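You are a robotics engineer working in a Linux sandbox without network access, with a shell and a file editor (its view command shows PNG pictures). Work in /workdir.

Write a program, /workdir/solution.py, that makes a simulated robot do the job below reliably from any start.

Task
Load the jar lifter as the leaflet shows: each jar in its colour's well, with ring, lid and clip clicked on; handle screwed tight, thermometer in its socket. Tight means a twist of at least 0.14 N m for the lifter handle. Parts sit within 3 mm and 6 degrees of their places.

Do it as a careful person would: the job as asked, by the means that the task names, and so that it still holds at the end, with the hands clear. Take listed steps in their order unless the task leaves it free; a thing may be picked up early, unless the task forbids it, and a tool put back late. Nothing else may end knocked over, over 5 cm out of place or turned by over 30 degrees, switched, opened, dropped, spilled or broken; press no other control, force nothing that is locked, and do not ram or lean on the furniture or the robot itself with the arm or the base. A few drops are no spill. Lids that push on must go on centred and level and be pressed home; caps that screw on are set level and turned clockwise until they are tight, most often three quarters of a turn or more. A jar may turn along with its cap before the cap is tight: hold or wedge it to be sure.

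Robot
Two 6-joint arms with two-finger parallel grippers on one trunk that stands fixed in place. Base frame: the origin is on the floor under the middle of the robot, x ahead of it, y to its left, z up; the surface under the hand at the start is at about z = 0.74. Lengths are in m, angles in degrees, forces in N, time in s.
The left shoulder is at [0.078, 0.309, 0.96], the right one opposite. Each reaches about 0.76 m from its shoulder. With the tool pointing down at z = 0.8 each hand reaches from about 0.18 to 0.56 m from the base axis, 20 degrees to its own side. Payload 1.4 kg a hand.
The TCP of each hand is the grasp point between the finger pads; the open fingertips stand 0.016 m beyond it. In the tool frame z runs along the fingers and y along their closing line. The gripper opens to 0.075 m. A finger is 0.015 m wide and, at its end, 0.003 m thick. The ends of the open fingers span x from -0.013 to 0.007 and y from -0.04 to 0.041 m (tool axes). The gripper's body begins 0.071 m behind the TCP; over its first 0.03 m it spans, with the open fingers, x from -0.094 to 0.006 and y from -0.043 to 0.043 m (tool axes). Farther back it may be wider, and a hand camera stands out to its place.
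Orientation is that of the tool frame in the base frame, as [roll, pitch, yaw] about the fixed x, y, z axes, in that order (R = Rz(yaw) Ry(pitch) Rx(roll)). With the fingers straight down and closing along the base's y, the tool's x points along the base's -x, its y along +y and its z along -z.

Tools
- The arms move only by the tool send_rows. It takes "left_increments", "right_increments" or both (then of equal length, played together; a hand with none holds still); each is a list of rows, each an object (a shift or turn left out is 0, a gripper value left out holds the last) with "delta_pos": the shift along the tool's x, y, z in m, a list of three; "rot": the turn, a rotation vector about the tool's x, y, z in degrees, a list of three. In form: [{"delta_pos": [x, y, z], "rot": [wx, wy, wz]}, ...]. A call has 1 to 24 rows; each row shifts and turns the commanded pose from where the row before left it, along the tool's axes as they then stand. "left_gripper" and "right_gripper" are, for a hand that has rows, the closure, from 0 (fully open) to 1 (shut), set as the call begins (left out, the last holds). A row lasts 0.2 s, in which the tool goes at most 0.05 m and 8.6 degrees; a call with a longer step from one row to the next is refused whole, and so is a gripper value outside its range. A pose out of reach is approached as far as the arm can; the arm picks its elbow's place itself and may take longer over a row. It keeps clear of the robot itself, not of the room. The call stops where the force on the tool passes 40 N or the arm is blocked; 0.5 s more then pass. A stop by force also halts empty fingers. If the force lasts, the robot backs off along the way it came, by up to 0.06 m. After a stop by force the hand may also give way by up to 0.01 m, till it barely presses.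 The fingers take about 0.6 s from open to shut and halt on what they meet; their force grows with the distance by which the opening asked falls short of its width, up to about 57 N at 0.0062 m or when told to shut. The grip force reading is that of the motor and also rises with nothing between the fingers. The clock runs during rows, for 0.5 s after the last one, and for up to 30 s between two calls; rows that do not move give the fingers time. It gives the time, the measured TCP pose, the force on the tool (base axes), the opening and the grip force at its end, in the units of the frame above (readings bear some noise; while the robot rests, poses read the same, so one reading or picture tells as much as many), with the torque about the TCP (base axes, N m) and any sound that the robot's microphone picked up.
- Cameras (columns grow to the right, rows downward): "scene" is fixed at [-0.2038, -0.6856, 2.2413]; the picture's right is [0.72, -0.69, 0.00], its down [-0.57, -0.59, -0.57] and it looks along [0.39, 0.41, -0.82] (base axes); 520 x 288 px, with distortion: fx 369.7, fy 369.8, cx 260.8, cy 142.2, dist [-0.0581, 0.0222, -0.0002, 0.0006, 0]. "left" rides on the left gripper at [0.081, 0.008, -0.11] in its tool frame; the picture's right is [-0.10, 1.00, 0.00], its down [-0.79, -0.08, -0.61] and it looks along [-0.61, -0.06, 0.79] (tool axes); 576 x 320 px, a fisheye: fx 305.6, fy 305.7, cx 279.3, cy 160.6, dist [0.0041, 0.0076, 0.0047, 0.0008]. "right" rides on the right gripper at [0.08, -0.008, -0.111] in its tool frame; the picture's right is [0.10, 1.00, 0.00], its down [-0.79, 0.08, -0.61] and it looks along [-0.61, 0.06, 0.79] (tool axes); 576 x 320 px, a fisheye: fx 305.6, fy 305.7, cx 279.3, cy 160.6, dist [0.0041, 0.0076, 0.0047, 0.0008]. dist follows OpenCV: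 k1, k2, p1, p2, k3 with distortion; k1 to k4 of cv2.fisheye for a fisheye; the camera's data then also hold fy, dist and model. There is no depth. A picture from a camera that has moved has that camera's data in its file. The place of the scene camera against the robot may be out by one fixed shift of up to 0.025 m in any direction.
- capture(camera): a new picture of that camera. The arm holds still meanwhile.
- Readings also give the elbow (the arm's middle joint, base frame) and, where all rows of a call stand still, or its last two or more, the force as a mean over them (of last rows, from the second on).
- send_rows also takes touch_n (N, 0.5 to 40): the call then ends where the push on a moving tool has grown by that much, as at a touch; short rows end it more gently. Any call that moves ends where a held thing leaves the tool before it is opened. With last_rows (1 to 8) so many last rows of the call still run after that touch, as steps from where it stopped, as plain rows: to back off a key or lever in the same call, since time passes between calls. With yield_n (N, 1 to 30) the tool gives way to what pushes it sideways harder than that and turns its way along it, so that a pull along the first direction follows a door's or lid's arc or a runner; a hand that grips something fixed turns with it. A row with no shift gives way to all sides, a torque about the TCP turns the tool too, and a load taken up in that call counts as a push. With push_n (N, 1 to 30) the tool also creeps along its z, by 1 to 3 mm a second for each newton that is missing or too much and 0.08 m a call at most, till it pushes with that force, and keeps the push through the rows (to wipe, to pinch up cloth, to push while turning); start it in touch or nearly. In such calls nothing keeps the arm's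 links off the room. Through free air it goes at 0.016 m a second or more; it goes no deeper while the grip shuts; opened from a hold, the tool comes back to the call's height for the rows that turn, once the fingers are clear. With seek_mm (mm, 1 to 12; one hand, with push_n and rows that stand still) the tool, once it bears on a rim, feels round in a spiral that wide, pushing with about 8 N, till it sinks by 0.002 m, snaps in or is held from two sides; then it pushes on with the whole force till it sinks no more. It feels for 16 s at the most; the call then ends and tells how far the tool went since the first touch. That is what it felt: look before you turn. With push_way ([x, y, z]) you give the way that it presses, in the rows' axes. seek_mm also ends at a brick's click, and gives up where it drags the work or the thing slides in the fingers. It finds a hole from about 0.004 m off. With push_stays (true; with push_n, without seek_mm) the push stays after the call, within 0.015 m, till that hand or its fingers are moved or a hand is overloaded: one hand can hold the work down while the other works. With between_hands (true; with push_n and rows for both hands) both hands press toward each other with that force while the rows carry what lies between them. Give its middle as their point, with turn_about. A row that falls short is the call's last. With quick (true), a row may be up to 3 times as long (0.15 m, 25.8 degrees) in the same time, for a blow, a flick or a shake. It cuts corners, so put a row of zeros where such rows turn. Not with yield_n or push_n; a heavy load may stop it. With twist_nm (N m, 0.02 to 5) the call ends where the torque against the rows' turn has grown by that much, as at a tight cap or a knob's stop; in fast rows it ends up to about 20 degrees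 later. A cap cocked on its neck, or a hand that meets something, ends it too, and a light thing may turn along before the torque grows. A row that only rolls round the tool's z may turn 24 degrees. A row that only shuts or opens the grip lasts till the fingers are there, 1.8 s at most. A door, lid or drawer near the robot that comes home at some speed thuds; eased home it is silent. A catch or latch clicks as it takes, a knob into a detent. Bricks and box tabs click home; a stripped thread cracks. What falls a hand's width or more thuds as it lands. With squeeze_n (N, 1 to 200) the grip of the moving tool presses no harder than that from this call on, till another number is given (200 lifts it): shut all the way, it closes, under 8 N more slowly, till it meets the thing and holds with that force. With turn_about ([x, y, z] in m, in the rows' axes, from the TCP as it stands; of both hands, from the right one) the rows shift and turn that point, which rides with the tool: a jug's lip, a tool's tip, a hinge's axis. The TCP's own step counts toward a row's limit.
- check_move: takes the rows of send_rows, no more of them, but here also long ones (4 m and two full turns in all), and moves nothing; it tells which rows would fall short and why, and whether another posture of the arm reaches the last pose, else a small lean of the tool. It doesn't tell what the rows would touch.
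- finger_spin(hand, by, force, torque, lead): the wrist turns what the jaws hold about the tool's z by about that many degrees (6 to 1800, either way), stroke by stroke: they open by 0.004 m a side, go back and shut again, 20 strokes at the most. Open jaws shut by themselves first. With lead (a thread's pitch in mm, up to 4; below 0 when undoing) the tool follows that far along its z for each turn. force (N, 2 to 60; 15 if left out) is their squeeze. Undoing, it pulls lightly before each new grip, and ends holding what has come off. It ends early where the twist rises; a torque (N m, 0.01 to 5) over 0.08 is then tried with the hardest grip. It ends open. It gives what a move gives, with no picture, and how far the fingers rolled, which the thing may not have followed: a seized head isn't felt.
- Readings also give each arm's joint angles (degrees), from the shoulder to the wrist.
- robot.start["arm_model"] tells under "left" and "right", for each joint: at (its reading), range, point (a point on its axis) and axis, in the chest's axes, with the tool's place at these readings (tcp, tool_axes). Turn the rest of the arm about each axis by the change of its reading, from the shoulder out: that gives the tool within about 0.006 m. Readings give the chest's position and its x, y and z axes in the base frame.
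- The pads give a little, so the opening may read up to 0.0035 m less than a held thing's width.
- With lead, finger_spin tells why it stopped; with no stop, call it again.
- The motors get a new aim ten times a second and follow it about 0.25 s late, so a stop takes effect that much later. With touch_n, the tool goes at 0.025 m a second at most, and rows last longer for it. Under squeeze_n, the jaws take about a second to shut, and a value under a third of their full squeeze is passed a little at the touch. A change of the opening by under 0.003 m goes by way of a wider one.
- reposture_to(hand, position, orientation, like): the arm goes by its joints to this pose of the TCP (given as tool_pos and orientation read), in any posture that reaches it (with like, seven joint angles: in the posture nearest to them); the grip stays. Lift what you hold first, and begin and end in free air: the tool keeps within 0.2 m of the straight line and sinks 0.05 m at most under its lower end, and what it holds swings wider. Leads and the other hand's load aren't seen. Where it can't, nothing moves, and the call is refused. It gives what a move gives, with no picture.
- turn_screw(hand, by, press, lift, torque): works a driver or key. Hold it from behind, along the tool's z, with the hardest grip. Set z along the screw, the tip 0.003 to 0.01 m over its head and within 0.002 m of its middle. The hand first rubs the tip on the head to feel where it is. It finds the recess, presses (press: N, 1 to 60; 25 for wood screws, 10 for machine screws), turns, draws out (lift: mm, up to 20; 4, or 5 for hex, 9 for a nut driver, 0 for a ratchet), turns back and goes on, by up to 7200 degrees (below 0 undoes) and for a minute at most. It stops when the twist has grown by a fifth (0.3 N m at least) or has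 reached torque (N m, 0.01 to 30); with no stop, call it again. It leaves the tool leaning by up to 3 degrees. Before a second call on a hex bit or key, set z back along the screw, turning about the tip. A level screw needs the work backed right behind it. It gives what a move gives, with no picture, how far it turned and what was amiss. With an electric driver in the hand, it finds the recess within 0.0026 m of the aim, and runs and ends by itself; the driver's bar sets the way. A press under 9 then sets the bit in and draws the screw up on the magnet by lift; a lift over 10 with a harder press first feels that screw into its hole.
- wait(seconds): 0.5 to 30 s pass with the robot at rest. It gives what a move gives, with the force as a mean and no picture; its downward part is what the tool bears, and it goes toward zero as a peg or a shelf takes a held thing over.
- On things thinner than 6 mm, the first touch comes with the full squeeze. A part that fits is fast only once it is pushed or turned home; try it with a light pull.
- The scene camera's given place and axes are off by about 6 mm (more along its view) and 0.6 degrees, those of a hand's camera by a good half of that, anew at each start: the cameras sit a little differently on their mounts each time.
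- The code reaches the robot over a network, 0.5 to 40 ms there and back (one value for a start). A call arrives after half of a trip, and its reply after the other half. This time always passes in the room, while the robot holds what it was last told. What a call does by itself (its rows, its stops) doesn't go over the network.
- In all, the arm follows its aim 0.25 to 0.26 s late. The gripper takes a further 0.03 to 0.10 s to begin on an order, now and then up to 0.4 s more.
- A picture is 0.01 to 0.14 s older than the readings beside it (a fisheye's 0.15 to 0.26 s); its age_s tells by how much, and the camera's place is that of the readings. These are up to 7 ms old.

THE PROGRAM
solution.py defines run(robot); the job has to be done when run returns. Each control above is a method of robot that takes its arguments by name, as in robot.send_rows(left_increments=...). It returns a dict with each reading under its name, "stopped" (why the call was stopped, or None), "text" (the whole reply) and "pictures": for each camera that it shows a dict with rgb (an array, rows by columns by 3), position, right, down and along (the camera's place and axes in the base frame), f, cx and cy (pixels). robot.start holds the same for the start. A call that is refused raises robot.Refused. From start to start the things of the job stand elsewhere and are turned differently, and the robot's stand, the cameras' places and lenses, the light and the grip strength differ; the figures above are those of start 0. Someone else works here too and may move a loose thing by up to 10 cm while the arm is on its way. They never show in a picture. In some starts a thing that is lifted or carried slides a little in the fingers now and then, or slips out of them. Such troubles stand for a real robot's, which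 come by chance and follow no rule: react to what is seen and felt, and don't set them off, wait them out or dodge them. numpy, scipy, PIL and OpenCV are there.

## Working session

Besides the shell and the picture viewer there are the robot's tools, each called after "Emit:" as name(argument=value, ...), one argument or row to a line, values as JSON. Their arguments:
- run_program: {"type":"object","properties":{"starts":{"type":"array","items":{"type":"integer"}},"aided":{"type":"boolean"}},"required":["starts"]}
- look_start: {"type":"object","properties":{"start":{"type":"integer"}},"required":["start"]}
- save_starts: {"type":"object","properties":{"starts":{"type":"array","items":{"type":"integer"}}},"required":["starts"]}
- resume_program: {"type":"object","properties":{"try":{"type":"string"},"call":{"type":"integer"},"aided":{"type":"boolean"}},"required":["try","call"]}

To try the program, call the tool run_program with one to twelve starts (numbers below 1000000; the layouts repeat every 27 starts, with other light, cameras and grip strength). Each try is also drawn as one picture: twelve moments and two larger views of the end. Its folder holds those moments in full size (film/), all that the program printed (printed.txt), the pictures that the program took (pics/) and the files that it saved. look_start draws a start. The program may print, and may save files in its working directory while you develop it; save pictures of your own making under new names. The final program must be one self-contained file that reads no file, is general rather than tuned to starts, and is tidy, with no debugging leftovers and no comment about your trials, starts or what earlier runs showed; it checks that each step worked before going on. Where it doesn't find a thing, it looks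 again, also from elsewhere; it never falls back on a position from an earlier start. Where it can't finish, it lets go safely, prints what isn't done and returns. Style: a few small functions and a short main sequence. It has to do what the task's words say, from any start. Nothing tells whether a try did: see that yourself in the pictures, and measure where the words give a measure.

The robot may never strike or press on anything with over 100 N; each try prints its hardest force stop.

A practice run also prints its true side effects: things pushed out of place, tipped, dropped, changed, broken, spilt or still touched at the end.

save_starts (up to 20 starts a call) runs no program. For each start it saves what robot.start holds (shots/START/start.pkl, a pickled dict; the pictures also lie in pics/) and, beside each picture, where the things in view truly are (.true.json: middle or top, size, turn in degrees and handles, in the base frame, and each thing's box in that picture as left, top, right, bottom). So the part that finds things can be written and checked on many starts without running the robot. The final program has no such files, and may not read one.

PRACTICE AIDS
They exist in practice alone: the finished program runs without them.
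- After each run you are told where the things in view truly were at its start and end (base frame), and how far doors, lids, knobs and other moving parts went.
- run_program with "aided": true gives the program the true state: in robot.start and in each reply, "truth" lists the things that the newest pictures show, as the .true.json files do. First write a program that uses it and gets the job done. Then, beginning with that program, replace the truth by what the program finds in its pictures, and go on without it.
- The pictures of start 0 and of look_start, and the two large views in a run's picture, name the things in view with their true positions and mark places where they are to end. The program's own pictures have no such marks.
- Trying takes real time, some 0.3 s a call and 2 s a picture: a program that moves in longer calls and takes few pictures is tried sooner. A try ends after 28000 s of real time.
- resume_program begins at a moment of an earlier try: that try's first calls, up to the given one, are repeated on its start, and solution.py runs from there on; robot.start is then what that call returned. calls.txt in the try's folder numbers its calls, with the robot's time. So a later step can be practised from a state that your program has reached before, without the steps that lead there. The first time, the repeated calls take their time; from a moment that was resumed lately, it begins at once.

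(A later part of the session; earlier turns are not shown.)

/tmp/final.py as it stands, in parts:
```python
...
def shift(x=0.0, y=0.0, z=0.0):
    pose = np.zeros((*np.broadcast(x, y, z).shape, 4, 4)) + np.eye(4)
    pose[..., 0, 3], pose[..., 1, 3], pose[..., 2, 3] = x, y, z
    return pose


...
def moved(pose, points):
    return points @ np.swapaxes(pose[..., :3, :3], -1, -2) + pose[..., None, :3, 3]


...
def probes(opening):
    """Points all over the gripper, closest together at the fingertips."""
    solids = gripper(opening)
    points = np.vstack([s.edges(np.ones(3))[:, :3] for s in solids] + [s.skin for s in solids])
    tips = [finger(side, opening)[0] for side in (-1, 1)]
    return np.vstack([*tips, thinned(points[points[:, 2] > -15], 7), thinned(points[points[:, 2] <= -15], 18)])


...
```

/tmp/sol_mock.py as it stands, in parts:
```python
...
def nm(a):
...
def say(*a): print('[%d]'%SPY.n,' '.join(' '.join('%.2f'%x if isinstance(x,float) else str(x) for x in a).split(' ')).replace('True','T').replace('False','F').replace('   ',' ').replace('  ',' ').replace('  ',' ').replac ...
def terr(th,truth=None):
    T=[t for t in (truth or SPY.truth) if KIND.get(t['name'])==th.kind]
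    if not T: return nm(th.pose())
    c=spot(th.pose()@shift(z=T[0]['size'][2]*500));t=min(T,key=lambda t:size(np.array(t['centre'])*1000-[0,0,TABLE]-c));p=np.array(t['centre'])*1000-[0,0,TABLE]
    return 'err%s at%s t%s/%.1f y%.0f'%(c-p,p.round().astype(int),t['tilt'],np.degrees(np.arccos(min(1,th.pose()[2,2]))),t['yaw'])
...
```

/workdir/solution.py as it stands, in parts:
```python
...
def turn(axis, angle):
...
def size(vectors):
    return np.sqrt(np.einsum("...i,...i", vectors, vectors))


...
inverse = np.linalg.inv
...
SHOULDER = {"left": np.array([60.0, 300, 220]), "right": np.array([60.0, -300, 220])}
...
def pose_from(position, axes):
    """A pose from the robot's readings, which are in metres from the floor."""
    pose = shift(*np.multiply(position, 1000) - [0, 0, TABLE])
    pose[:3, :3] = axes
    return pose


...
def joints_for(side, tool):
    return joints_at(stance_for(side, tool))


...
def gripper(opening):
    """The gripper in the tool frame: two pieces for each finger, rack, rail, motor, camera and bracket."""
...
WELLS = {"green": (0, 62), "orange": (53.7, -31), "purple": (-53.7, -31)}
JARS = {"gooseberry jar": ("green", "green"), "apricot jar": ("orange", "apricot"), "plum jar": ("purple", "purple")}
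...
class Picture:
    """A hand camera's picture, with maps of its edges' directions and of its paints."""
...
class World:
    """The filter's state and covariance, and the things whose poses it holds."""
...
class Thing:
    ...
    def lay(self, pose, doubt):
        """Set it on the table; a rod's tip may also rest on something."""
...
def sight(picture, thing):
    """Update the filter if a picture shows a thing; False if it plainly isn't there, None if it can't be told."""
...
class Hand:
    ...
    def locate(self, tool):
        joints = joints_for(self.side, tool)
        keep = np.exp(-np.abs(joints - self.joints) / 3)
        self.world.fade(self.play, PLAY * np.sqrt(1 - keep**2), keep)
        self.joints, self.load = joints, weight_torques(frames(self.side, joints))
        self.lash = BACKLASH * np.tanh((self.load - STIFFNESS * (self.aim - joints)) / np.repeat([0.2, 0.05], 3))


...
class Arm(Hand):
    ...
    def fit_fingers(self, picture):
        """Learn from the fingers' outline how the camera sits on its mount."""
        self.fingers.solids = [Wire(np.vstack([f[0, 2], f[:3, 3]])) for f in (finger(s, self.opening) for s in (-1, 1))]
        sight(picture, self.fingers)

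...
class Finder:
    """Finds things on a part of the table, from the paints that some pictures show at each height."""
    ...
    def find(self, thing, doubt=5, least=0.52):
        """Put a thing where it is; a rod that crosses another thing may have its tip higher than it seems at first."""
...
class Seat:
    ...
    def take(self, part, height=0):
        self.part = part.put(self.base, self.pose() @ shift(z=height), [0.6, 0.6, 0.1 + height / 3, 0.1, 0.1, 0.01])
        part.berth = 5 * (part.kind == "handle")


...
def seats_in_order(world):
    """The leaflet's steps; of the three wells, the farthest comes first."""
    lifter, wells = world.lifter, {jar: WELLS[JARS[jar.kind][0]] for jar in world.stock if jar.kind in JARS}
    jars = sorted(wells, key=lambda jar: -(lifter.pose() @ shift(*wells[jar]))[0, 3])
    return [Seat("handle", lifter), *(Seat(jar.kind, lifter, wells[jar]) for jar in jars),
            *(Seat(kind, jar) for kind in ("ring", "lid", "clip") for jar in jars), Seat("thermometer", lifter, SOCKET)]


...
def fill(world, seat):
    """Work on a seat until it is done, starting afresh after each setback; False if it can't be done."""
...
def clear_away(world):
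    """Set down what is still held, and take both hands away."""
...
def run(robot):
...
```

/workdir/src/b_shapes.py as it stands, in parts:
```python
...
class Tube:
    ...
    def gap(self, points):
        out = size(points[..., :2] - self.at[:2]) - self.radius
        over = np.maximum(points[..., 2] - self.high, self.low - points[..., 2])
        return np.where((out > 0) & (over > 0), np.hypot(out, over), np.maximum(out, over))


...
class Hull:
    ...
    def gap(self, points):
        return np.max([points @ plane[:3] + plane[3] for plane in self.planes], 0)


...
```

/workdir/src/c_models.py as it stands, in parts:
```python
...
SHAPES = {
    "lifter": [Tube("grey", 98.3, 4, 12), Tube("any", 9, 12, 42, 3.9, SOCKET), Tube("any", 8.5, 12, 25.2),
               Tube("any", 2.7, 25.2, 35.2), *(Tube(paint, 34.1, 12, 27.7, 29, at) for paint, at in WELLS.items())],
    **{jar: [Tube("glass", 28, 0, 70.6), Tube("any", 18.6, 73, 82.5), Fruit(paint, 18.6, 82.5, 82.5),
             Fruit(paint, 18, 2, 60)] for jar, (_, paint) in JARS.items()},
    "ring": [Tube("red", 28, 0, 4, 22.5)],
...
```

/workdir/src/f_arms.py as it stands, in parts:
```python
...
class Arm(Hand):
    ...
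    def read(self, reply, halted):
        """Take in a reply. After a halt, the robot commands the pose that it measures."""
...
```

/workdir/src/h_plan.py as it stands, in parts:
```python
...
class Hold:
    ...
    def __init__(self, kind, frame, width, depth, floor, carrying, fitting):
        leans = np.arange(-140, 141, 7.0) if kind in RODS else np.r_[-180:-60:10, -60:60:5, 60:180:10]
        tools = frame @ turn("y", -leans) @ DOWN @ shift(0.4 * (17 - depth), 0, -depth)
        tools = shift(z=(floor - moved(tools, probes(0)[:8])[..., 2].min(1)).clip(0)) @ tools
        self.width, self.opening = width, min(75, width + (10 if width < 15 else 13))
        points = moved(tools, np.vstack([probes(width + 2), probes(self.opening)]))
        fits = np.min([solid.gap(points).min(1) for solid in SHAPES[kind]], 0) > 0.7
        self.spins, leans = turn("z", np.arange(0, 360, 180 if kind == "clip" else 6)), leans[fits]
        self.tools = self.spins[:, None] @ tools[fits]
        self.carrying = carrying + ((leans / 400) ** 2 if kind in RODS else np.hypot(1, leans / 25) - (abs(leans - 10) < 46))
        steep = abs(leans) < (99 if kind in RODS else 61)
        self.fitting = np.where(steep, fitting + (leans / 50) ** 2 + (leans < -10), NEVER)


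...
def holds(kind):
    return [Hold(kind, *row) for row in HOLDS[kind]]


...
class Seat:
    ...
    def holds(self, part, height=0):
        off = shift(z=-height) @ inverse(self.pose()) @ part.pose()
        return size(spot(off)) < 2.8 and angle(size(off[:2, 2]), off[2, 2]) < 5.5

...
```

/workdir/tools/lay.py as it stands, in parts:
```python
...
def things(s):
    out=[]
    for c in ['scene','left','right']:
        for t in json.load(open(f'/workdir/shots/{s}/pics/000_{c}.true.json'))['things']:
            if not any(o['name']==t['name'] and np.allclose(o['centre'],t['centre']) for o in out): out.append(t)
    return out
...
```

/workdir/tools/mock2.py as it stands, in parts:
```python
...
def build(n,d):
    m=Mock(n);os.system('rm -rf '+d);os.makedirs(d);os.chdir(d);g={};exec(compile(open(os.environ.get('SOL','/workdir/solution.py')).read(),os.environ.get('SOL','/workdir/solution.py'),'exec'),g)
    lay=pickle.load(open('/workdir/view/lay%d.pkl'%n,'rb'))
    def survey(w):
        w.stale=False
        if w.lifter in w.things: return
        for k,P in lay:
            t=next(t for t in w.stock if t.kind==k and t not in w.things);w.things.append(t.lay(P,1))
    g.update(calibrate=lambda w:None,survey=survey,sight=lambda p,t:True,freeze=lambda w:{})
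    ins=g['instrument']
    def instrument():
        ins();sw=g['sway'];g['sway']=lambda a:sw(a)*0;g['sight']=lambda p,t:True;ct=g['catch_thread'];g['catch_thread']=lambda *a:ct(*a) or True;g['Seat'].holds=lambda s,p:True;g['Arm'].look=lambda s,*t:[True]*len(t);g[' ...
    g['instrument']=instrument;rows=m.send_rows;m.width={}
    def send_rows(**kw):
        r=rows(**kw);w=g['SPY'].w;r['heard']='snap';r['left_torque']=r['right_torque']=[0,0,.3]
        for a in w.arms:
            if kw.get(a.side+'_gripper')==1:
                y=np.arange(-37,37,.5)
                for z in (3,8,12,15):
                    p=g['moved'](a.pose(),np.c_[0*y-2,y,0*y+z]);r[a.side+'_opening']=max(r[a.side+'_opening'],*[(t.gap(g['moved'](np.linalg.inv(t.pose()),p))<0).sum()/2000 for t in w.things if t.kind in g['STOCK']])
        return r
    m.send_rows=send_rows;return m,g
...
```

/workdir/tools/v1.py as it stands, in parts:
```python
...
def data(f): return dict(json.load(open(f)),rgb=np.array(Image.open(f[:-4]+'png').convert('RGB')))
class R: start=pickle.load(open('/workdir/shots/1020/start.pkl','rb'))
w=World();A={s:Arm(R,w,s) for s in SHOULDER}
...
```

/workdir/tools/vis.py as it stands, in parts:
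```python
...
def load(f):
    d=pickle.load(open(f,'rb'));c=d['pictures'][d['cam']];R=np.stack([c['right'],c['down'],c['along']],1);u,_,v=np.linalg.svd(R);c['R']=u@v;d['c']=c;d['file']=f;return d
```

```bash
cd /workdir && grep -n "def probes" -B2 -A14 src/*.py; grep -n "def finger" -A16 src/*.py; grep -n "def thinned" -A5 src/*.py; grep -n "^class Solid" -A30 src/b_shapes.py | head -60; cat > tools/v2.py <<'E'
import glob
exec(''.join(open(f).read() for f in sorted(glob.glob('/workdir/src/[a-y]_*.py'))))
np.set_printoptions(precision=1,suppress=True,linewidth=220)
for k in ('clip','ring','lid','plum jar'):
  for h in holds(k):
    T=h.tools[0];z=T[:,:3,2];x=T[:,:3,0]
    lean=np.round(np.degrees(np.arctan2(-x[:,2],-z[:,2]))).astype(int)
    # dense line along each finger's inner face
    P=np.array([(-3,s*(h.opening/2+1),zz) for s in(-1,1) for zz in np.arange(-50,16,.2)]+[(-3,s*(h.width/2+2),zz) for s in(-1,1) for zz in np.arange(-50,16,.2)])
    g=np.min([s.gap(moved(T,P)).min(1) for s in SHAPES[k]],0)
    print(k,h.width,lean,'THROUGH',lean[g<0.05])
E
python3 tools/v2.py
```

```text
src/b_shapes.py-126-
src/b_shapes.py-127-@functools.cache
src/b_shapes.py:128:def probes(opening):
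src/b_shapes.py-129-    """Points all over the gripper, closest together at the fingertips."""
src/b_shapes.py-130-    solids = gripper(opening)
src/b_shapes.py-131-    points = np.vstack([s.edges(np.ones(3))[:, :3] for s in solids] + [s.skin for s in solids])
src/b_shapes.py-132-    tips = [finger(side, opening)[0] for side in (-1, 1)]
src/b_shapes.py-133-    return np.vstack([*tips, thinned(points[points[:, 2] > -15], 7), thinned(points[points[:, 2] <= -15], 18)])
src/b_shapes.py-134-
src/b_shapes.py-135-
src/b_shapes.py:106:def finger(side, opening):
src/b_shapes.py-107-    """Four sections through a finger, from the tip back; the last corner is the front outer one."""
src/b_shapes.py-108-    sections = [(-9, 0, 1.7, 16.1), (-36.6, 1, 6.6, -11.6), (-71.5, 3, 23.8, -52.8), (-92, 3, 23.8, -62)]
src/b_shapes.py-109-    return np.array([[(x, side * (y + 0.523 * opening), z) for x in (back, 4.9) for y in (inner, outer)]
src/b_shapes.py-110-                     for back, inner, outer, z in sections])
src/b_shapes.py-111-
src/b_shapes.py-112-
src/b_shapes.py-113-@functools.cache
src/b_shapes.py-114-def gripper(opening):
src/b_shapes.py-115-    """The gripper in the tool frame: two pieces for each finger, rack, rail, motor, camera and bracket."""
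src/b_shapes.py-116-    fingers = [Hull("black", np.vstack(finger(side, opening)[piece])) for piece in ([0, 1], [1, 2, 3]) for side in (-1, 1)]
src/b_shapes.py-117-    return fingers + [box("black", (-94, 6), (-24 - opening / 2, 35 - opening / 2), (-76, -62)),
src/b_shapes.py-118-                      box("black", (-84, -2), (-53, 53), (-86, -69)),
src/b_shapes.py-119-                      Tube("black", 30, -200, -86, at=(-44, 0)), Tube("black", 18, -131, -97, at=(84, 0)),
src/b_shapes.py-120-                      box("black", (-20, 84), (-15, 15), (-135, -115))]
src/b_shapes.py-121-
src/b_shapes.py-122-
src/b_shapes.py:123:def thinned(points, spacing):
src/b_shapes.py-124-    return points[np.unique((points / spacing).round(), axis=0, return_index=True)[1]]
src/b_shapes.py-125-
src/b_shapes.py-126-
src/b_shapes.py-127-@functools.cache
src/b_shapes.py-128-def probes(opening):
clip 15 [-180 -130 -100  -45  -40  -35  -30  -25  -20  -15  -10   -5    0    5   10   15   20   25   30   35   40   45   50   55   60   70   80   90  150  160] THROUGH []
clip 20 [-160 -100  -90  -80  -60  -55  -50  -45  -40  -35  -30  -25  -20  -15  -10   -5    0    5   10   15   20   25   30   35   40   45   50   55   60   70   80   90  100  110  130  140  150] THROUGH [-160  140  150]
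clip 63 [-180 -170 -160 -150 -140 -130 -120 -110 -100  -90  -80  -70  -60  -55  -50  -45  -40  -35  -30  -25  -20  -15  -10   -5    0    5   10   15   20   25   30   35   40   45   50   55   60   70   80   90  100  110  120
  130  140  150  160  170] THROUGH []
ring 56 [-180 -170 -160 -150 -140 -130 -120 -110 -100  -90  -80  -70  -60  -55  -50  -45  -40  -35  -30  -25  -20  -15  -10   -5    0    5   10   15   20   25   30   35   40   45   50   55   60   70   80   90  100  110  120
  130  140  150  160  170] THROUGH []
ring 56 [-180 -170 -160 -150 -140 -130 -120 -110 -100  -90  -80  -70  -60  -55  -50  -45  -40  -35  -30  -25  -20  -15  -10   -5    0    5   10   15   20   25   30   35   40   45   50   55   60   70   80   90  100  110  120
  130  140  150  160  170] THROUGH []
lid 53 [-180 -170 -160 -150 -140 -130 -120 -110 -100  -90  -80  -70  -60  -55  -50  -45  -40  -35  -30  -25  -20  -15  -10   -5    0    5   10   15   20   25   30   35   40   45   50   55   60   70   80   90  100  110  120
  130  140  150  160  170] THROUGH []
lid 53 [-180 -170 -160 -150 -140 -130 -120 -110 -100  -90  -80  -70  -60  -55  -50  -45  -40  -35  -30  -25  -20  -15  -10   -5    0    5   10   15   20   25   30   35   40   45   50   55   60   70   80   90  100  110  120
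  130  140  150  160  170] THROUGH []
plum jar 56 [-180 -170 -160 -150 -140 -130 -120 -110 -100  -90  -80  -70  -60  -55  -50  -45  -40  -35  -30  -25  -20  -15  -10   -5    0    5   10   15   20   25   30   35   40   45   50   55   60   70   80   90  100  110  120
  130  140  150  160  170] THROUGH []
```

```bash
cd /workdir && python3 - <<'E'
from PIL import Image,ImageDraw
N=['1798','1801','1805','1813','1868','1875','1879','1886','1889']
out=Image.new('RGB',(432*3,240*3))
for i,n in enumerate(N):
    im=Image.open(f'runs/038_start1020/pics/{n}_left.png').convert('RGB').resize((432,240));ImageDraw.Draw(im).text((3,3),n,fill='yellow');out.paste(im,(432*(i%3),240*(i//3)))
out.save('view/a.png')
E
cat > tools/v3.py <<'E'
import glob,time
def table(d):
    G={};exec(''.join(open(f).read() for f in sorted(glob.glob(f'/workdir/{d}/[a-y]_*.py'))),G);np=G['np'];R={};t=time.time()
    for k in G['HOLDS']:
        for i,h in enumerate(G['holds'](k)):
            T=np.linalg.inv(G['HOLDS'][k][i][0])@h.tools[0]
            R[k,i,h.width]=set(np.round(np.degrees(np.arctan2(-T[:,2,0],-T[:,2,2]))).astype(int).tolist())
    print(time.time()-t);return R
a,b=table('bak/src_038'),table('src')
for k in a:
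    if a[k]!=b[k]: print(k,'lost',sorted(a[k]-b[k]),'new',sorted(b[k]-a[k]))
E
python3 - <<'E'
p='/workdir/src/h_plan.py';s=open(p).read()
s=s.replace('''        points = moved(tools, np.vstack([probes(width + 2), probes(self.opening)]))
''','''        trails = moved(shift(z=-np.arange(30)), probes(width + 2)[:8])  # dense enough to meet sheet metal
        points = moved(tools, np.vstack([probes(width + 2), probes(self.opening), *trails]))
''');open(p,'w').write(s)
E
python3 tools/v3.py
```

```text
1.0674796104431152
1.048325777053833
('clip', 0, 15) lost [-180, -130, -100, 150, 160] new []
('clip', 1, 20) lost [-160, 110, 130, 140, 150] new []
```

View /workdir/view/a.png

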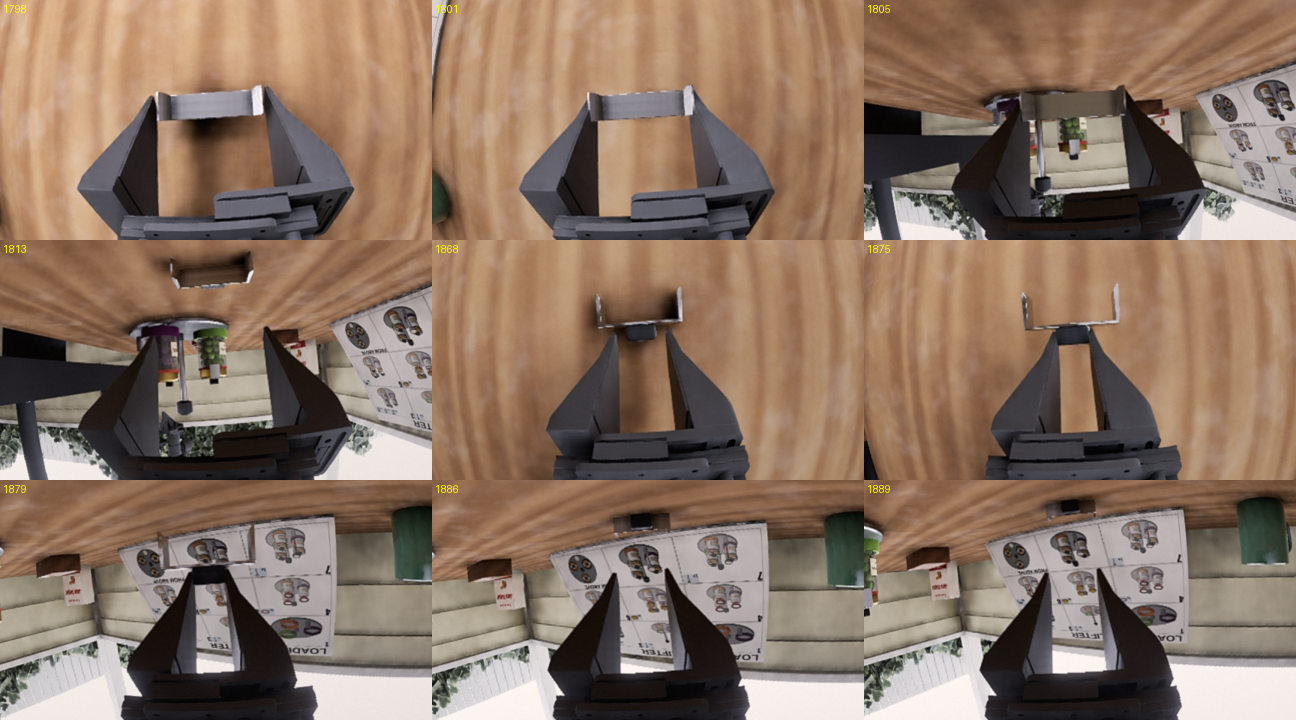

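```bash
cd /workdir && cat > exp/p10.py <<'E'
import glob,json
from PIL import Image
def main(robot):
    num=lambda f:int(f.split('/')[-1].split('_')[0])
    FILES={num(f):f for f in sorted(glob.glob('/workdir/runs/038_start1020/pics/*t.json'),key=num) if num(f)}
    class R: start=pickle.load(open('/workdir/shots/1020/start.pkl','rb'))
    w=World();A={s:Arm(R,w,s) for s in SHOULDER}
    def pic(n,opening=0):
        f=FILES[n];d=dict(json.load(open(f)),rgb=np.array(Image.open(f[:-4]+'png').convert('RGB')));a=A['left' if 'left' in f else 'right']
        M=Rotation.from_matrix(np.transpose([d['right'],d['down'],d['along']])).as_matrix()
        t=pose_from(d['position'],M)@inverse(a.lens);a.aim=joints_for(a.side,t);a.locate(t);a.opening=opening
        return Picture(d,a)
    N=list(FILES);Finder(w,[pic(N[0])]).find(w.lifter,25)
    for i,n in enumerate(N[1:14]):
        p=pic(n,75*(i%6%2));A[p.hand.side].fit_fingers(p);sight(p,w.lifter)
    w.lifter.lay(shift(374,-5)@turn('z',-96),6)
    seats=seats_in_order(w);left=[]
    for s in seats:
        if s.kind=='thermometer' or s.kind=='clip' and s.base.kind=='plum jar': left.append(s);continue
        p=next(t for t in w.stock if t.kind==s.kind and t not in w.things);w.things.append(p)
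        if s.kind=='clip': s.place=s.place@turn('z',0)
        s.take(p);s.done=True
    say('BUILT',[nm(s) for s in left])
    for a in w.arms: a.robot=robot;a.read(robot.start,True);a.body.solids=gripper(round(a.opening))
    c=next(t for t in w.stock if t.kind=='clip' and t not in w.things);w.things.append(c.lay(shift(470,340),5));c.fallen=True
    w.stale=True
    for s in left: print(s.kind,fill(w,s))
    clear_away(w)
E
./mk exp/p10.py; mkdir -p /tmp/t10 && cd /tmp/t10 && rm -f log.txt && python3 - <<'E'
import pickle,glob
exec(open('/workdir/solution.py').read())
class F:
    start=pickle.load(open('/workdir/shots/1020/start.pkl','rb'));Refused=KeyError
    def send_rows(s,**k): raise RuntimeError('cap')
run(F());print(open('log.txt').read()[-400:])
num=lambda f:int(f.split('/')[-1].split('_')[0])
P=[n for n in sorted(map(num,glob.glob('/workdir/runs/038_start1020/pics/*t.json'))) if n]
C=[l.split()[0] for l in open('/workdir/runs/038_start1020/calls.txt') if 'capture' in l]
print(len(P),len(C),C[P.index(1270)])
E
```

```text
RuntimeError('cap')
0.93 c0.93 s0.81 z0.2 [0.0 0.0 -0.0 0.0 -0.0] [440 -4 128]
[0]  see R lifter T m0.89 c0.81 s0.59 z2.1 [0.6 0.1 -0.0 0.0 -0.0] [456 8 0]
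[0]  see L fingers T m0.93 c0.93 s0.55 z0.4 [0.0 0.0 -0.0 0.0 0.0] [417 34 193]
[0]  see L lifter T m0.89 c0.77 s0.55 z0.4 [0.0 0.1 -0.0 0.0 -0.0] [456 8 0]
[0] BUILT ['[clip/plum]', '[thermometer/lift]']
[0] > fill [clip/plum]
[0] > survey 
[0] cap
[0] cpu 10.23

471 471 1204
```

Emit:
resume_program(
  try="038_start1020",
  call=1203,
  aided=true,
)

```text
start 1020: the program ran to its end; ended at 2779 s after 206 calls; force stops 0; side effects: none; picture: runs/040_start1020/film.png
truly, at the start (base frame, m): jar lifter middle [0.452, 0.002, 0.761], turned -88.0 degrees; bottled plum jar middle [0.24, 0.059, 0.781], turned -40.0 degrees; rubber ring middle [0.404, -0.166, 0.762], turned -90.0 degrees; bottling lid middle [0.777, -0.258, 0.747], turned -12.0 degrees; bottled apricot jar middle [0.216, 0.242, 0.781], turned -13.0 degrees; rubber ring middle [0.404, -0.252, 0.762], turned -90.0 degrees; bottling lid middle [0.648, -0.055, 0.747], turned -130.0 degrees; bottled gooseberry jar middle [0.578, 0.178, 0.781], turned -83.0 degrees; rubber ring middle [0.404, -0.338, 0.762], turned -90.0 degrees; bottling lid middle [0.495, -0.468, 0.747], turned -72.0 degrees; bottling thermometer middle [0.604, -0.33, 0.752], turned 57.0 degrees; spring clip middle [0.612, 0.067, 0.759], turned 128.0 degrees; spring clip middle [0.374, 0.458, 0.759], turned 148.0 degrees; spring clip middle [0.505, 0.315, 0.759], turned -146.0 degrees; lifter handle middle [0.549, -0.164, 0.752], turned 177.0 degrees; ring board middle [0.404, -0.252, 0.752], turned -90.0 degrees
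truly, at the end (base frame, m): jar lifter middle [0.37, -0.011, 0.761], turned -96.0 degrees; bottled plum jar middle [0.345, 0.045, 0.793], turned 83.0 degrees; rubber ring middle [0.345, 0.044, 0.826], turned 141.0 degrees; bottling lid middle [0.345, 0.044, 0.835], turned 153.0 degrees; bottled apricot jar middle [0.333, -0.06, 0.793], turned 134.0 degrees; bottling lid middle [0.334, -0.06, 0.835], turned -100.0 degrees; bottled gooseberry jar middle [0.431, -0.018, 0.793], turned 100.0 degrees; rubber ring middle [0.431, -0.018, 0.826], turned -77.0 degrees; bottling lid middle [0.431, -0.019, 0.835], turned -42.0 degrees; bottling thermometer middle [0.293, -0.002, 0.815], turned 26.0 degrees; spring clip middle [0.333, -0.06, 0.839], turned 84.0 degrees; spring clip middle [0.431, -0.018, 0.839], turned 82.0 degrees; spring clip middle [0.345, 0.045, 0.839], turned -97.0 degrees; lifter handle middle [0.37, -0.011, 0.839], turned 178.0 degrees; ring board middle [0.404, -0.252, 0.752], turned -90.0 degrees
clip True
thermometer True
```

```bash
cd /workdir && ./mkfinal; d=$(ls -dt runs/* | head -1); echo $d; grep -E "> |FIND|SETBACK|SEATED|INSPECT|Error|!!|CLASP|see L clip" $d/log.txt | cut -c1-150 | head -70
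```

```text
runs/040_start1020
[0] > fill [clip/plum]
[0] > survey 
[26] > rummage clip0 
[26] FIND clip0 T 0.63 [476 360 38]
[26] FIND clip0 T 0.64 [481 360 38]
[35] FIND clip0 T 0.56 [487 362 38]
[35] > pick clip0 <L w63 lean140 c7.1> 0
[38]  see L clip0 T m0.65 c0.58 s1.00 z1.5 [-0.1 -0.1 0.0 0.0 -0.0] [487 362 38]
[40]  see L clip0 T m0.61 c0.62 s1.00 z1.0 [-0.1 -0.1 -0.0 0.0 -0.0] [487 362 38]
[43]  see L clip0 T m0.69 c0.73 s0.96 z2.1 [-0.1 -0.2 0.0 -0.0 -0.0] [487 362 38]
[47]  see L clip0 T m0.65 c0.65 s0.97 z1.2 [-0.0 0.1 0.0 0.0 -0.0] [487 362 38]
[52]  see L clip0 T m0.66 c0.61 s0.97 z0.6 [-0.0 -0.0 0.0 0.0 -0.0] [487 362 38]
[55]  see L clip0 T m0.60 c0.54 s0.69 z1.5 [-0.1 -0.7 1.2 -1.7 0.9] err[13.2 4.7 1.1] at[476 356 64] t179/178.1 y-167
[55] > put_down L 
[59]  see L clip0 T m0.57 c0.57 s0.69 z1.2 [-0.6 0.4 -0.0 -0.8 -0.5] err[14.4 5.3 1.4] at[345 418 47] t92/89.5 y-133
[61] > release L [348 440 9] .. L
[65]  see L clip0 T m0.53 c0.20 s1.00 z1.2 [1.5 -2.0 0.0 -0.0 0.0] err[16.5 4.3 0.0] at[346 420 9] t90/90.0 y-132
[67]  see L clip0 T m0.50 c0.12 s1.00 z1.2 [0.0 0.1 -0.0 -0.0 0.0] err[16.4 4.5 -0.0] at[346 420 9] t90/90.0 y-132
[68]  see L clip0 T m0.51 c0.09 s1.00 z0.6 [-0.5 0.0 -0.0 -0.0 0.0] err[16.3 4.9 -0.0] at[346 420 9] t90/90.0 y-132
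[68] > pick clip0 <L w20 lean55 c2.0> 0
[72]  see L clip0 T m0.59 c0.38 s1.00 z3.9 [-0.6 0.1 0.0 -0.0 -0.0] err[15.7 5.1 -0.0] at[346 420 9] t90/90.0 y-132
[74]  see L clip0 T m0.63 c0.39 s0.99 z2.5 [-0.1 0.2 0.0 0.0 -0.0] err[15.6 5.3 -0.0] at[346 420 9] t90/90.0 y-132
[77]  see L clip0 T m0.63 c0.65 s0.98 z1.2 [-0.0 -0.0 0.0 0.0 0.0] err[15.6 5.3 -0.0] at[346 420 9] t90/90.0 y-132
[80]  see L clip0 T m0.64 c0.70 s0.95 z1.4 [-0.6 1.0 2.4 3.0 3.0] err[15.1 6.1 2.8] at[346 421 51] t90/94.2 y-133
[80] > put_down L 
[84]  see L clip0 T m0.69 c0.41 s0.95 z0.8 [-0.3 0.2 0.3 0.5 0.6] err[11.1 4.9 -2.4] at[508 112 55] t4/1.6 y-115
[86] > release L [518 119 0] .. L
[90]  see L clip0 T m0.61 c0.46 s0.96 z0.5 [0.5 -0.9 -0.0 0.0 0.0] err[12.2 4.2 -0.0] at[506 114 19] t0/0.0 y-114
[92]  see L clip0 T m0.70 c0.58 s0.82 z0.7 [-0.0 0.2 0.0 -0.0 0.0] err[12.3 4.4 -0.0] at[506 114 19] t0/0.0 y-114
[93]  see L clip0 T m0.70 c0.63 s0.82 z0.2 [-0.2 0.1 -0.0 -0.0 0.0] err[12.1 4.5 -0.0] at[506 114 19] t0/0.0 y-114
[93] > pick clip0 <L w20 lean15 c1.2> 2
[96]  see L clip0 T m0.73 c0.73 s1.00 z2.1 [0.1 -0.3 -0.0 0.0 0.0] err[12.2 4.2 -0.0] at[506 114 19] t0/0.0 y-114
[98]  see L clip0 T m0.71 c0.62 s1.00 z1.5 [0.0 0.0 0.0 0.0 0.0] err[12.2 4.3 -0.0] at[506 114 19] t0/0.0 y-114
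[104]  see L clip0 T m0.65 c0.65 s0.95 z1.6 [0.0 -0.0 0.0 0.0 0.0] err[12.6 4.1 -0.0] at[506 114 19] t0/0.0 y-114
[109]  see L clip0 T m0.67 c0.66 s0.95 z1.0 [-0.0 0.0 0.0 0.0 0.0] err[12.6 4.1 -0.0] at[506 114 19] t0/0.0 y-114
[112]  see L clip0 T m0.65 c0.68 s0.95 z1.3 [0.0 -0.0 -0.0 0.0 0.0] err[12.6 4.1 -0.0] at[506 114 19] t0/0.0 y-114
[115]  see L clip0 T m0.72 c0.69 s0.83 z1.2 [-0.5 0.6 -0.4 1.5 2.1] err[12.1 3.8 1.3] at[504 116 60] t0/3.0 y-114
[115] > insert L [clip/plum]
[118]  see L clip0 T m0.73 c0.83 s0.83 z0.4 [0.4 0.0 -0.3 0.1 -0.2] err[12.3 4.0 -0.8] at[343 46 151] t2/0.6 y-97
[120]  see L clip0 T m0.73 c0.69 s0.83 z0.4 [0.1 0.0 -0.0 0.1 -0.1] err[12.4 4.1 -0.6] at[348 43 133] t3/0.8 y-96
[125]  see L clip0 T m0.70 c0.61 s0.83 z0.4 [-0.0 0.0 0.0 0.1 -0.0] err[11.7 3.7 -1.1] at[347 45 128] t2/0.4 y-96
[128]  see L clip0 T m0.69 c0.63 s0.83 z0.3 [-0.0 0.0 0.0 0.0 -0.0] err[11.4 3.8 -1.2] at[347 44 128] t2/0.4 y-96
[134]  !! ['heard: snap']
[135] > release L [358 48 80] .. L
[139]  see L clip0 T m0.75 c0.71 s1.00 z0.8 [-0.4 0.7 -0.3 0.8 0.8] err[12.4 3.6 -0.3] at[345 45 99] t0/1.2 y-97
[141]  see L clip0 T m0.76 c0.73 s1.00 z0.2 [0.0 0.0 -0.1 0.0 0.1] err[12.4 3.6 -0.4] at[345 45 99] t0/1.3 y-97
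[141] SEATED [clip/plum] [0.0 0.0 0.0 0.0 0.0 -0.0]
[141] > fill [thermometer/lift]
[141] > pick thermometer <R w38 lean49 c1.5> 2
[157] > insert R [thermometer/lift]
[163] > observe L [305.2 0.9 42.0] (lifter thermometer)
[186] > release R [305 1 12] .. L
[192] SEATED [thermometer/lift] [0.0 0.0 0.0 -0.0 0.0 0.0]
[192] > clear_away 
```

```bash
cd /workdir && ./mkfinal && diff bak/final_038.py solution.py; cp solution.py bak/final_040.py; grep -nE "open\(|pickle|truth|SPY|say\(" solution.py; timeout 60 python3 - <<'E'
import solution as S, numpy as np, glob, json
from PIL import Image,ImageDraw
print({k:[h.tools.shape[1] for h in S.holds(k)] for k in S.HOLDS}, callable(S.run))
# lifter x,y,yaw ; plum, apricot, gooseberry, thermometer
D={1046:(326,9,-90,295,62,296,-44,388,8,248,10),1021:(381,-18,-40,321,-8,403,-76,422,29,330,-78),1022:(347,23,-84,311,73,321,-34,408,29,269,14),
1023:(337,-12,105,381,-55,354,48,278,-29,411,7),1024:(338,8,83,362,-49,375,58,276,14,416,0),1025:(314,57,-96,289,113,278,8,376,50,237,66),
1026:(338,10,97,375,-40,362,66,276,1,415,20),1027:(341,17,-82,303,65,316,-40,402,24,263,6),1028:(318,-2,-88,284,50,287,-56,380,0,240,-4),
1029:(333,-2,-99,311,55,295,-50,395,-11,256,10),1030:(358,53,-83,322,103,333,-3,420,61,281,44)}
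W=[S.WELLS[S.JARS[j+' jar'][0]] for j in('plum','apricot','gooseberry')]+[S.SOCKET]
for s,d in D.items():
    P=S.moved(S.shift(*d[:2])@S.turn('z',d[2]),np.c_[np.array(W),np.zeros(4)])[:,:2];print(s,S.size(P-np.reshape(d[3:],(4,2))).round(1))
num=lambda f:int(f.split('/')[-1].split('_')[0])
out=Image.new('RGB',(1200,600))
for i,(s,p) in enumerate({1021:(403,-76),1023:(278,-29),1028:(287,-56),1029:(295,-50)}.items()):
    R=[]
    for f in sorted(glob.glob(f'runs/038_start{s}/pics/*t.json'),key=num)[-32:]:
        d=json.load(open(f));v=np.array([*p,826])/1000-d['position'];q=np.array([d['right'],d['down'],d['along']])@v
        u=q[:2]/np.hypot(*q[:2])*np.arctan2(np.hypot(*q[:2]),q[2])*d['f']+[d['cx'],d['cy']]
        if 30<u[0]<546 and 20<u[1]<200: R.append((-v[2]/np.linalg.norm(v),f,u))
    for j,(_,f,u) in enumerate(sorted(R,key=lambda r:r[0])[0:4:2]):
        im=Image.open(f[:-4]+'png').crop((u[0]-70,u[1]-70,u[0]+70,u[1]+70)).rotate(180).resize((300,300),Image.LANCZOS);ImageDraw.Draw(im).text((3,3),f'{s} {num(f)}',fill='yellow');out.paste(im,(300*i,300*j))
out.save('view/a.png')
E
rm -rf __pycache__
```

```text
1046c1046,1047
<         points = moved(tools, np.vstack([probes(width + 2), probes(self.opening)]))
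---
>         trails = moved(shift(z=-np.arange(30)), probes(width + 2)[:8])  # dense enough to meet sheet metal
>         points = moved(tools, np.vstack([probes(width + 2), probes(self.opening), *trails]))
{'gooseberry jar': [48], 'apricot jar': [48], 'plum jar': [48], 'ring': [48, 48], 'lid': [48, 48], 'clip': [25, 32, 48], 'handle': [39, 39, 40, 12, 22, 23, 35, 31, 30], 'thermometer': [41, 41, 20, 19, 34, 29, 32, 32]} True
1046 [0.7 1.2 1.  1. ]
1021 [1.3 0.8 1.2 0.9]
1022 [0.5 0.9 0.8 0.9]
1023 [0.9 1.  1.3 1.8]
1024 [0.2 0.6 1.6 1.6]
1025 [0.7 1.2 0.6 1. ]
1026 [0.6 1.1 1.5 0.6]
1027 [0.9 1.8 1.7 0.8]
1028 [1.3 2.  0.2 0.7]
1029 [0.9 1.  1.  0.2]
1030 [1.4 1.3 0.6 0.7]
```

View /workdir/view/a.png

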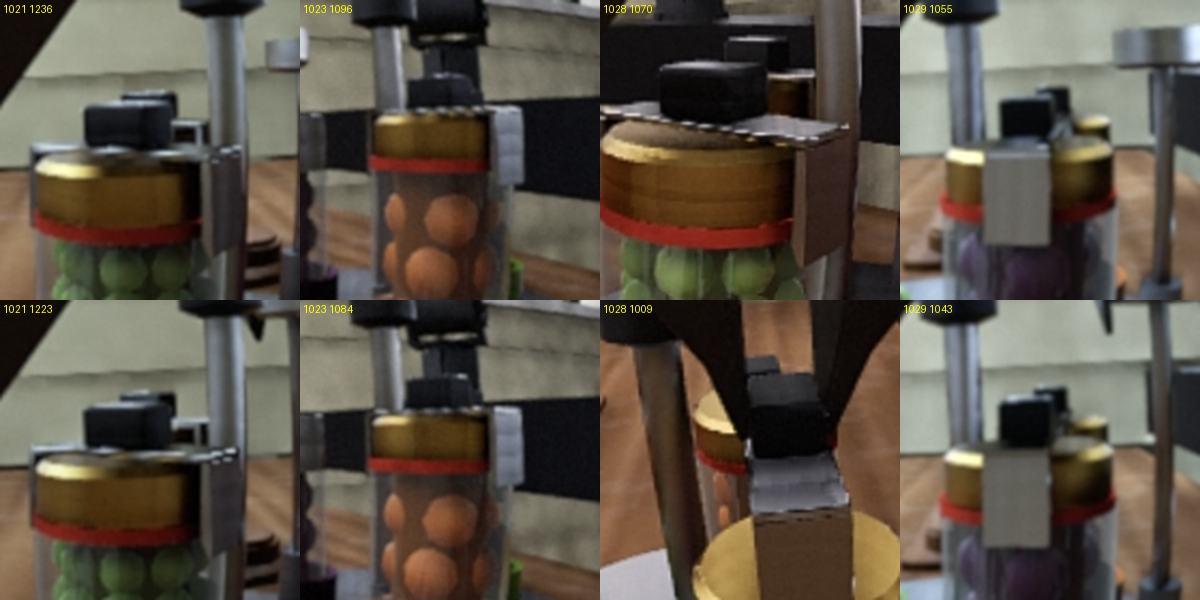

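```bash
cd /workdir && timeout 60 python3 - <<'E'
import numpy as np, glob, json
from PIL import Image,ImageDraw
num=lambda f:int(f.split('/')[-1].split('_')[0])
out=Image.new('RGB',(1200,600))
for i,(s,(p,c)) in enumerate({1021:((403,-76),(381,-18)),1023:((278,-29),(337,-12)),1028:((287,-56),(318,-2)),1029:((295,-50),(333,-2))}.items()):
    R=[];o=np.subtract(p,c)/61
    for f in sorted(glob.glob(f'runs/038_start{s}/pics/*t.json'),key=num)[-70:]:
        d=json.load(open(f));v=np.array([*p,826])/1000-d['position'];q=np.array([d['right'],d['down'],d['along']])@v
        u=q[:2]/np.hypot(*q[:2])*np.arctan2(np.hypot(*q[:2]),q[2])*d['f']+[d['cx'],d['cy']]
        if 30<u[0]<546 and 20<u[1]<290 and (u[1]<120 or abs(u[0]-280)>130) and v[:2]@o/np.hypot(*v[:2])<.2 and -v[2]/np.linalg.norm(v)<.85: R.append((f,u))
    for j,(f,u) in enumerate(R[::-1][0:4:2]):
        im=Image.open(f[:-4]+'png').crop((u[0]-60,u[1]-60,u[0]+60,u[1]+60)).rotate(180).resize((300,300),Image.LANCZOS);ImageDraw.Draw(im).text((3,3),f'{s} {num(f)}',fill='yellow');out.paste(im,(300*i,300*j))
out.save('view/a.png')
E
md5sum solution.py bak/final_040.py
```

```text
b11acd9b4e7d679d101c08d26577d4a9  solution.py
b11acd9b4e7d679d101c08d26577d4a9  bak/final_040.py
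```

View /workdir/view/a.png

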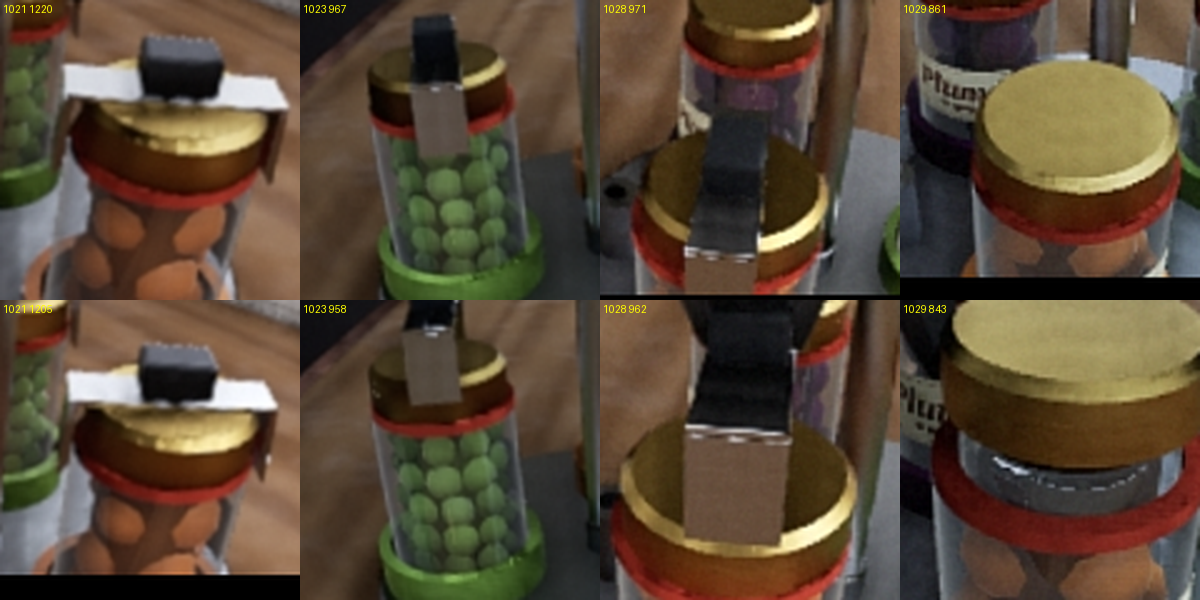

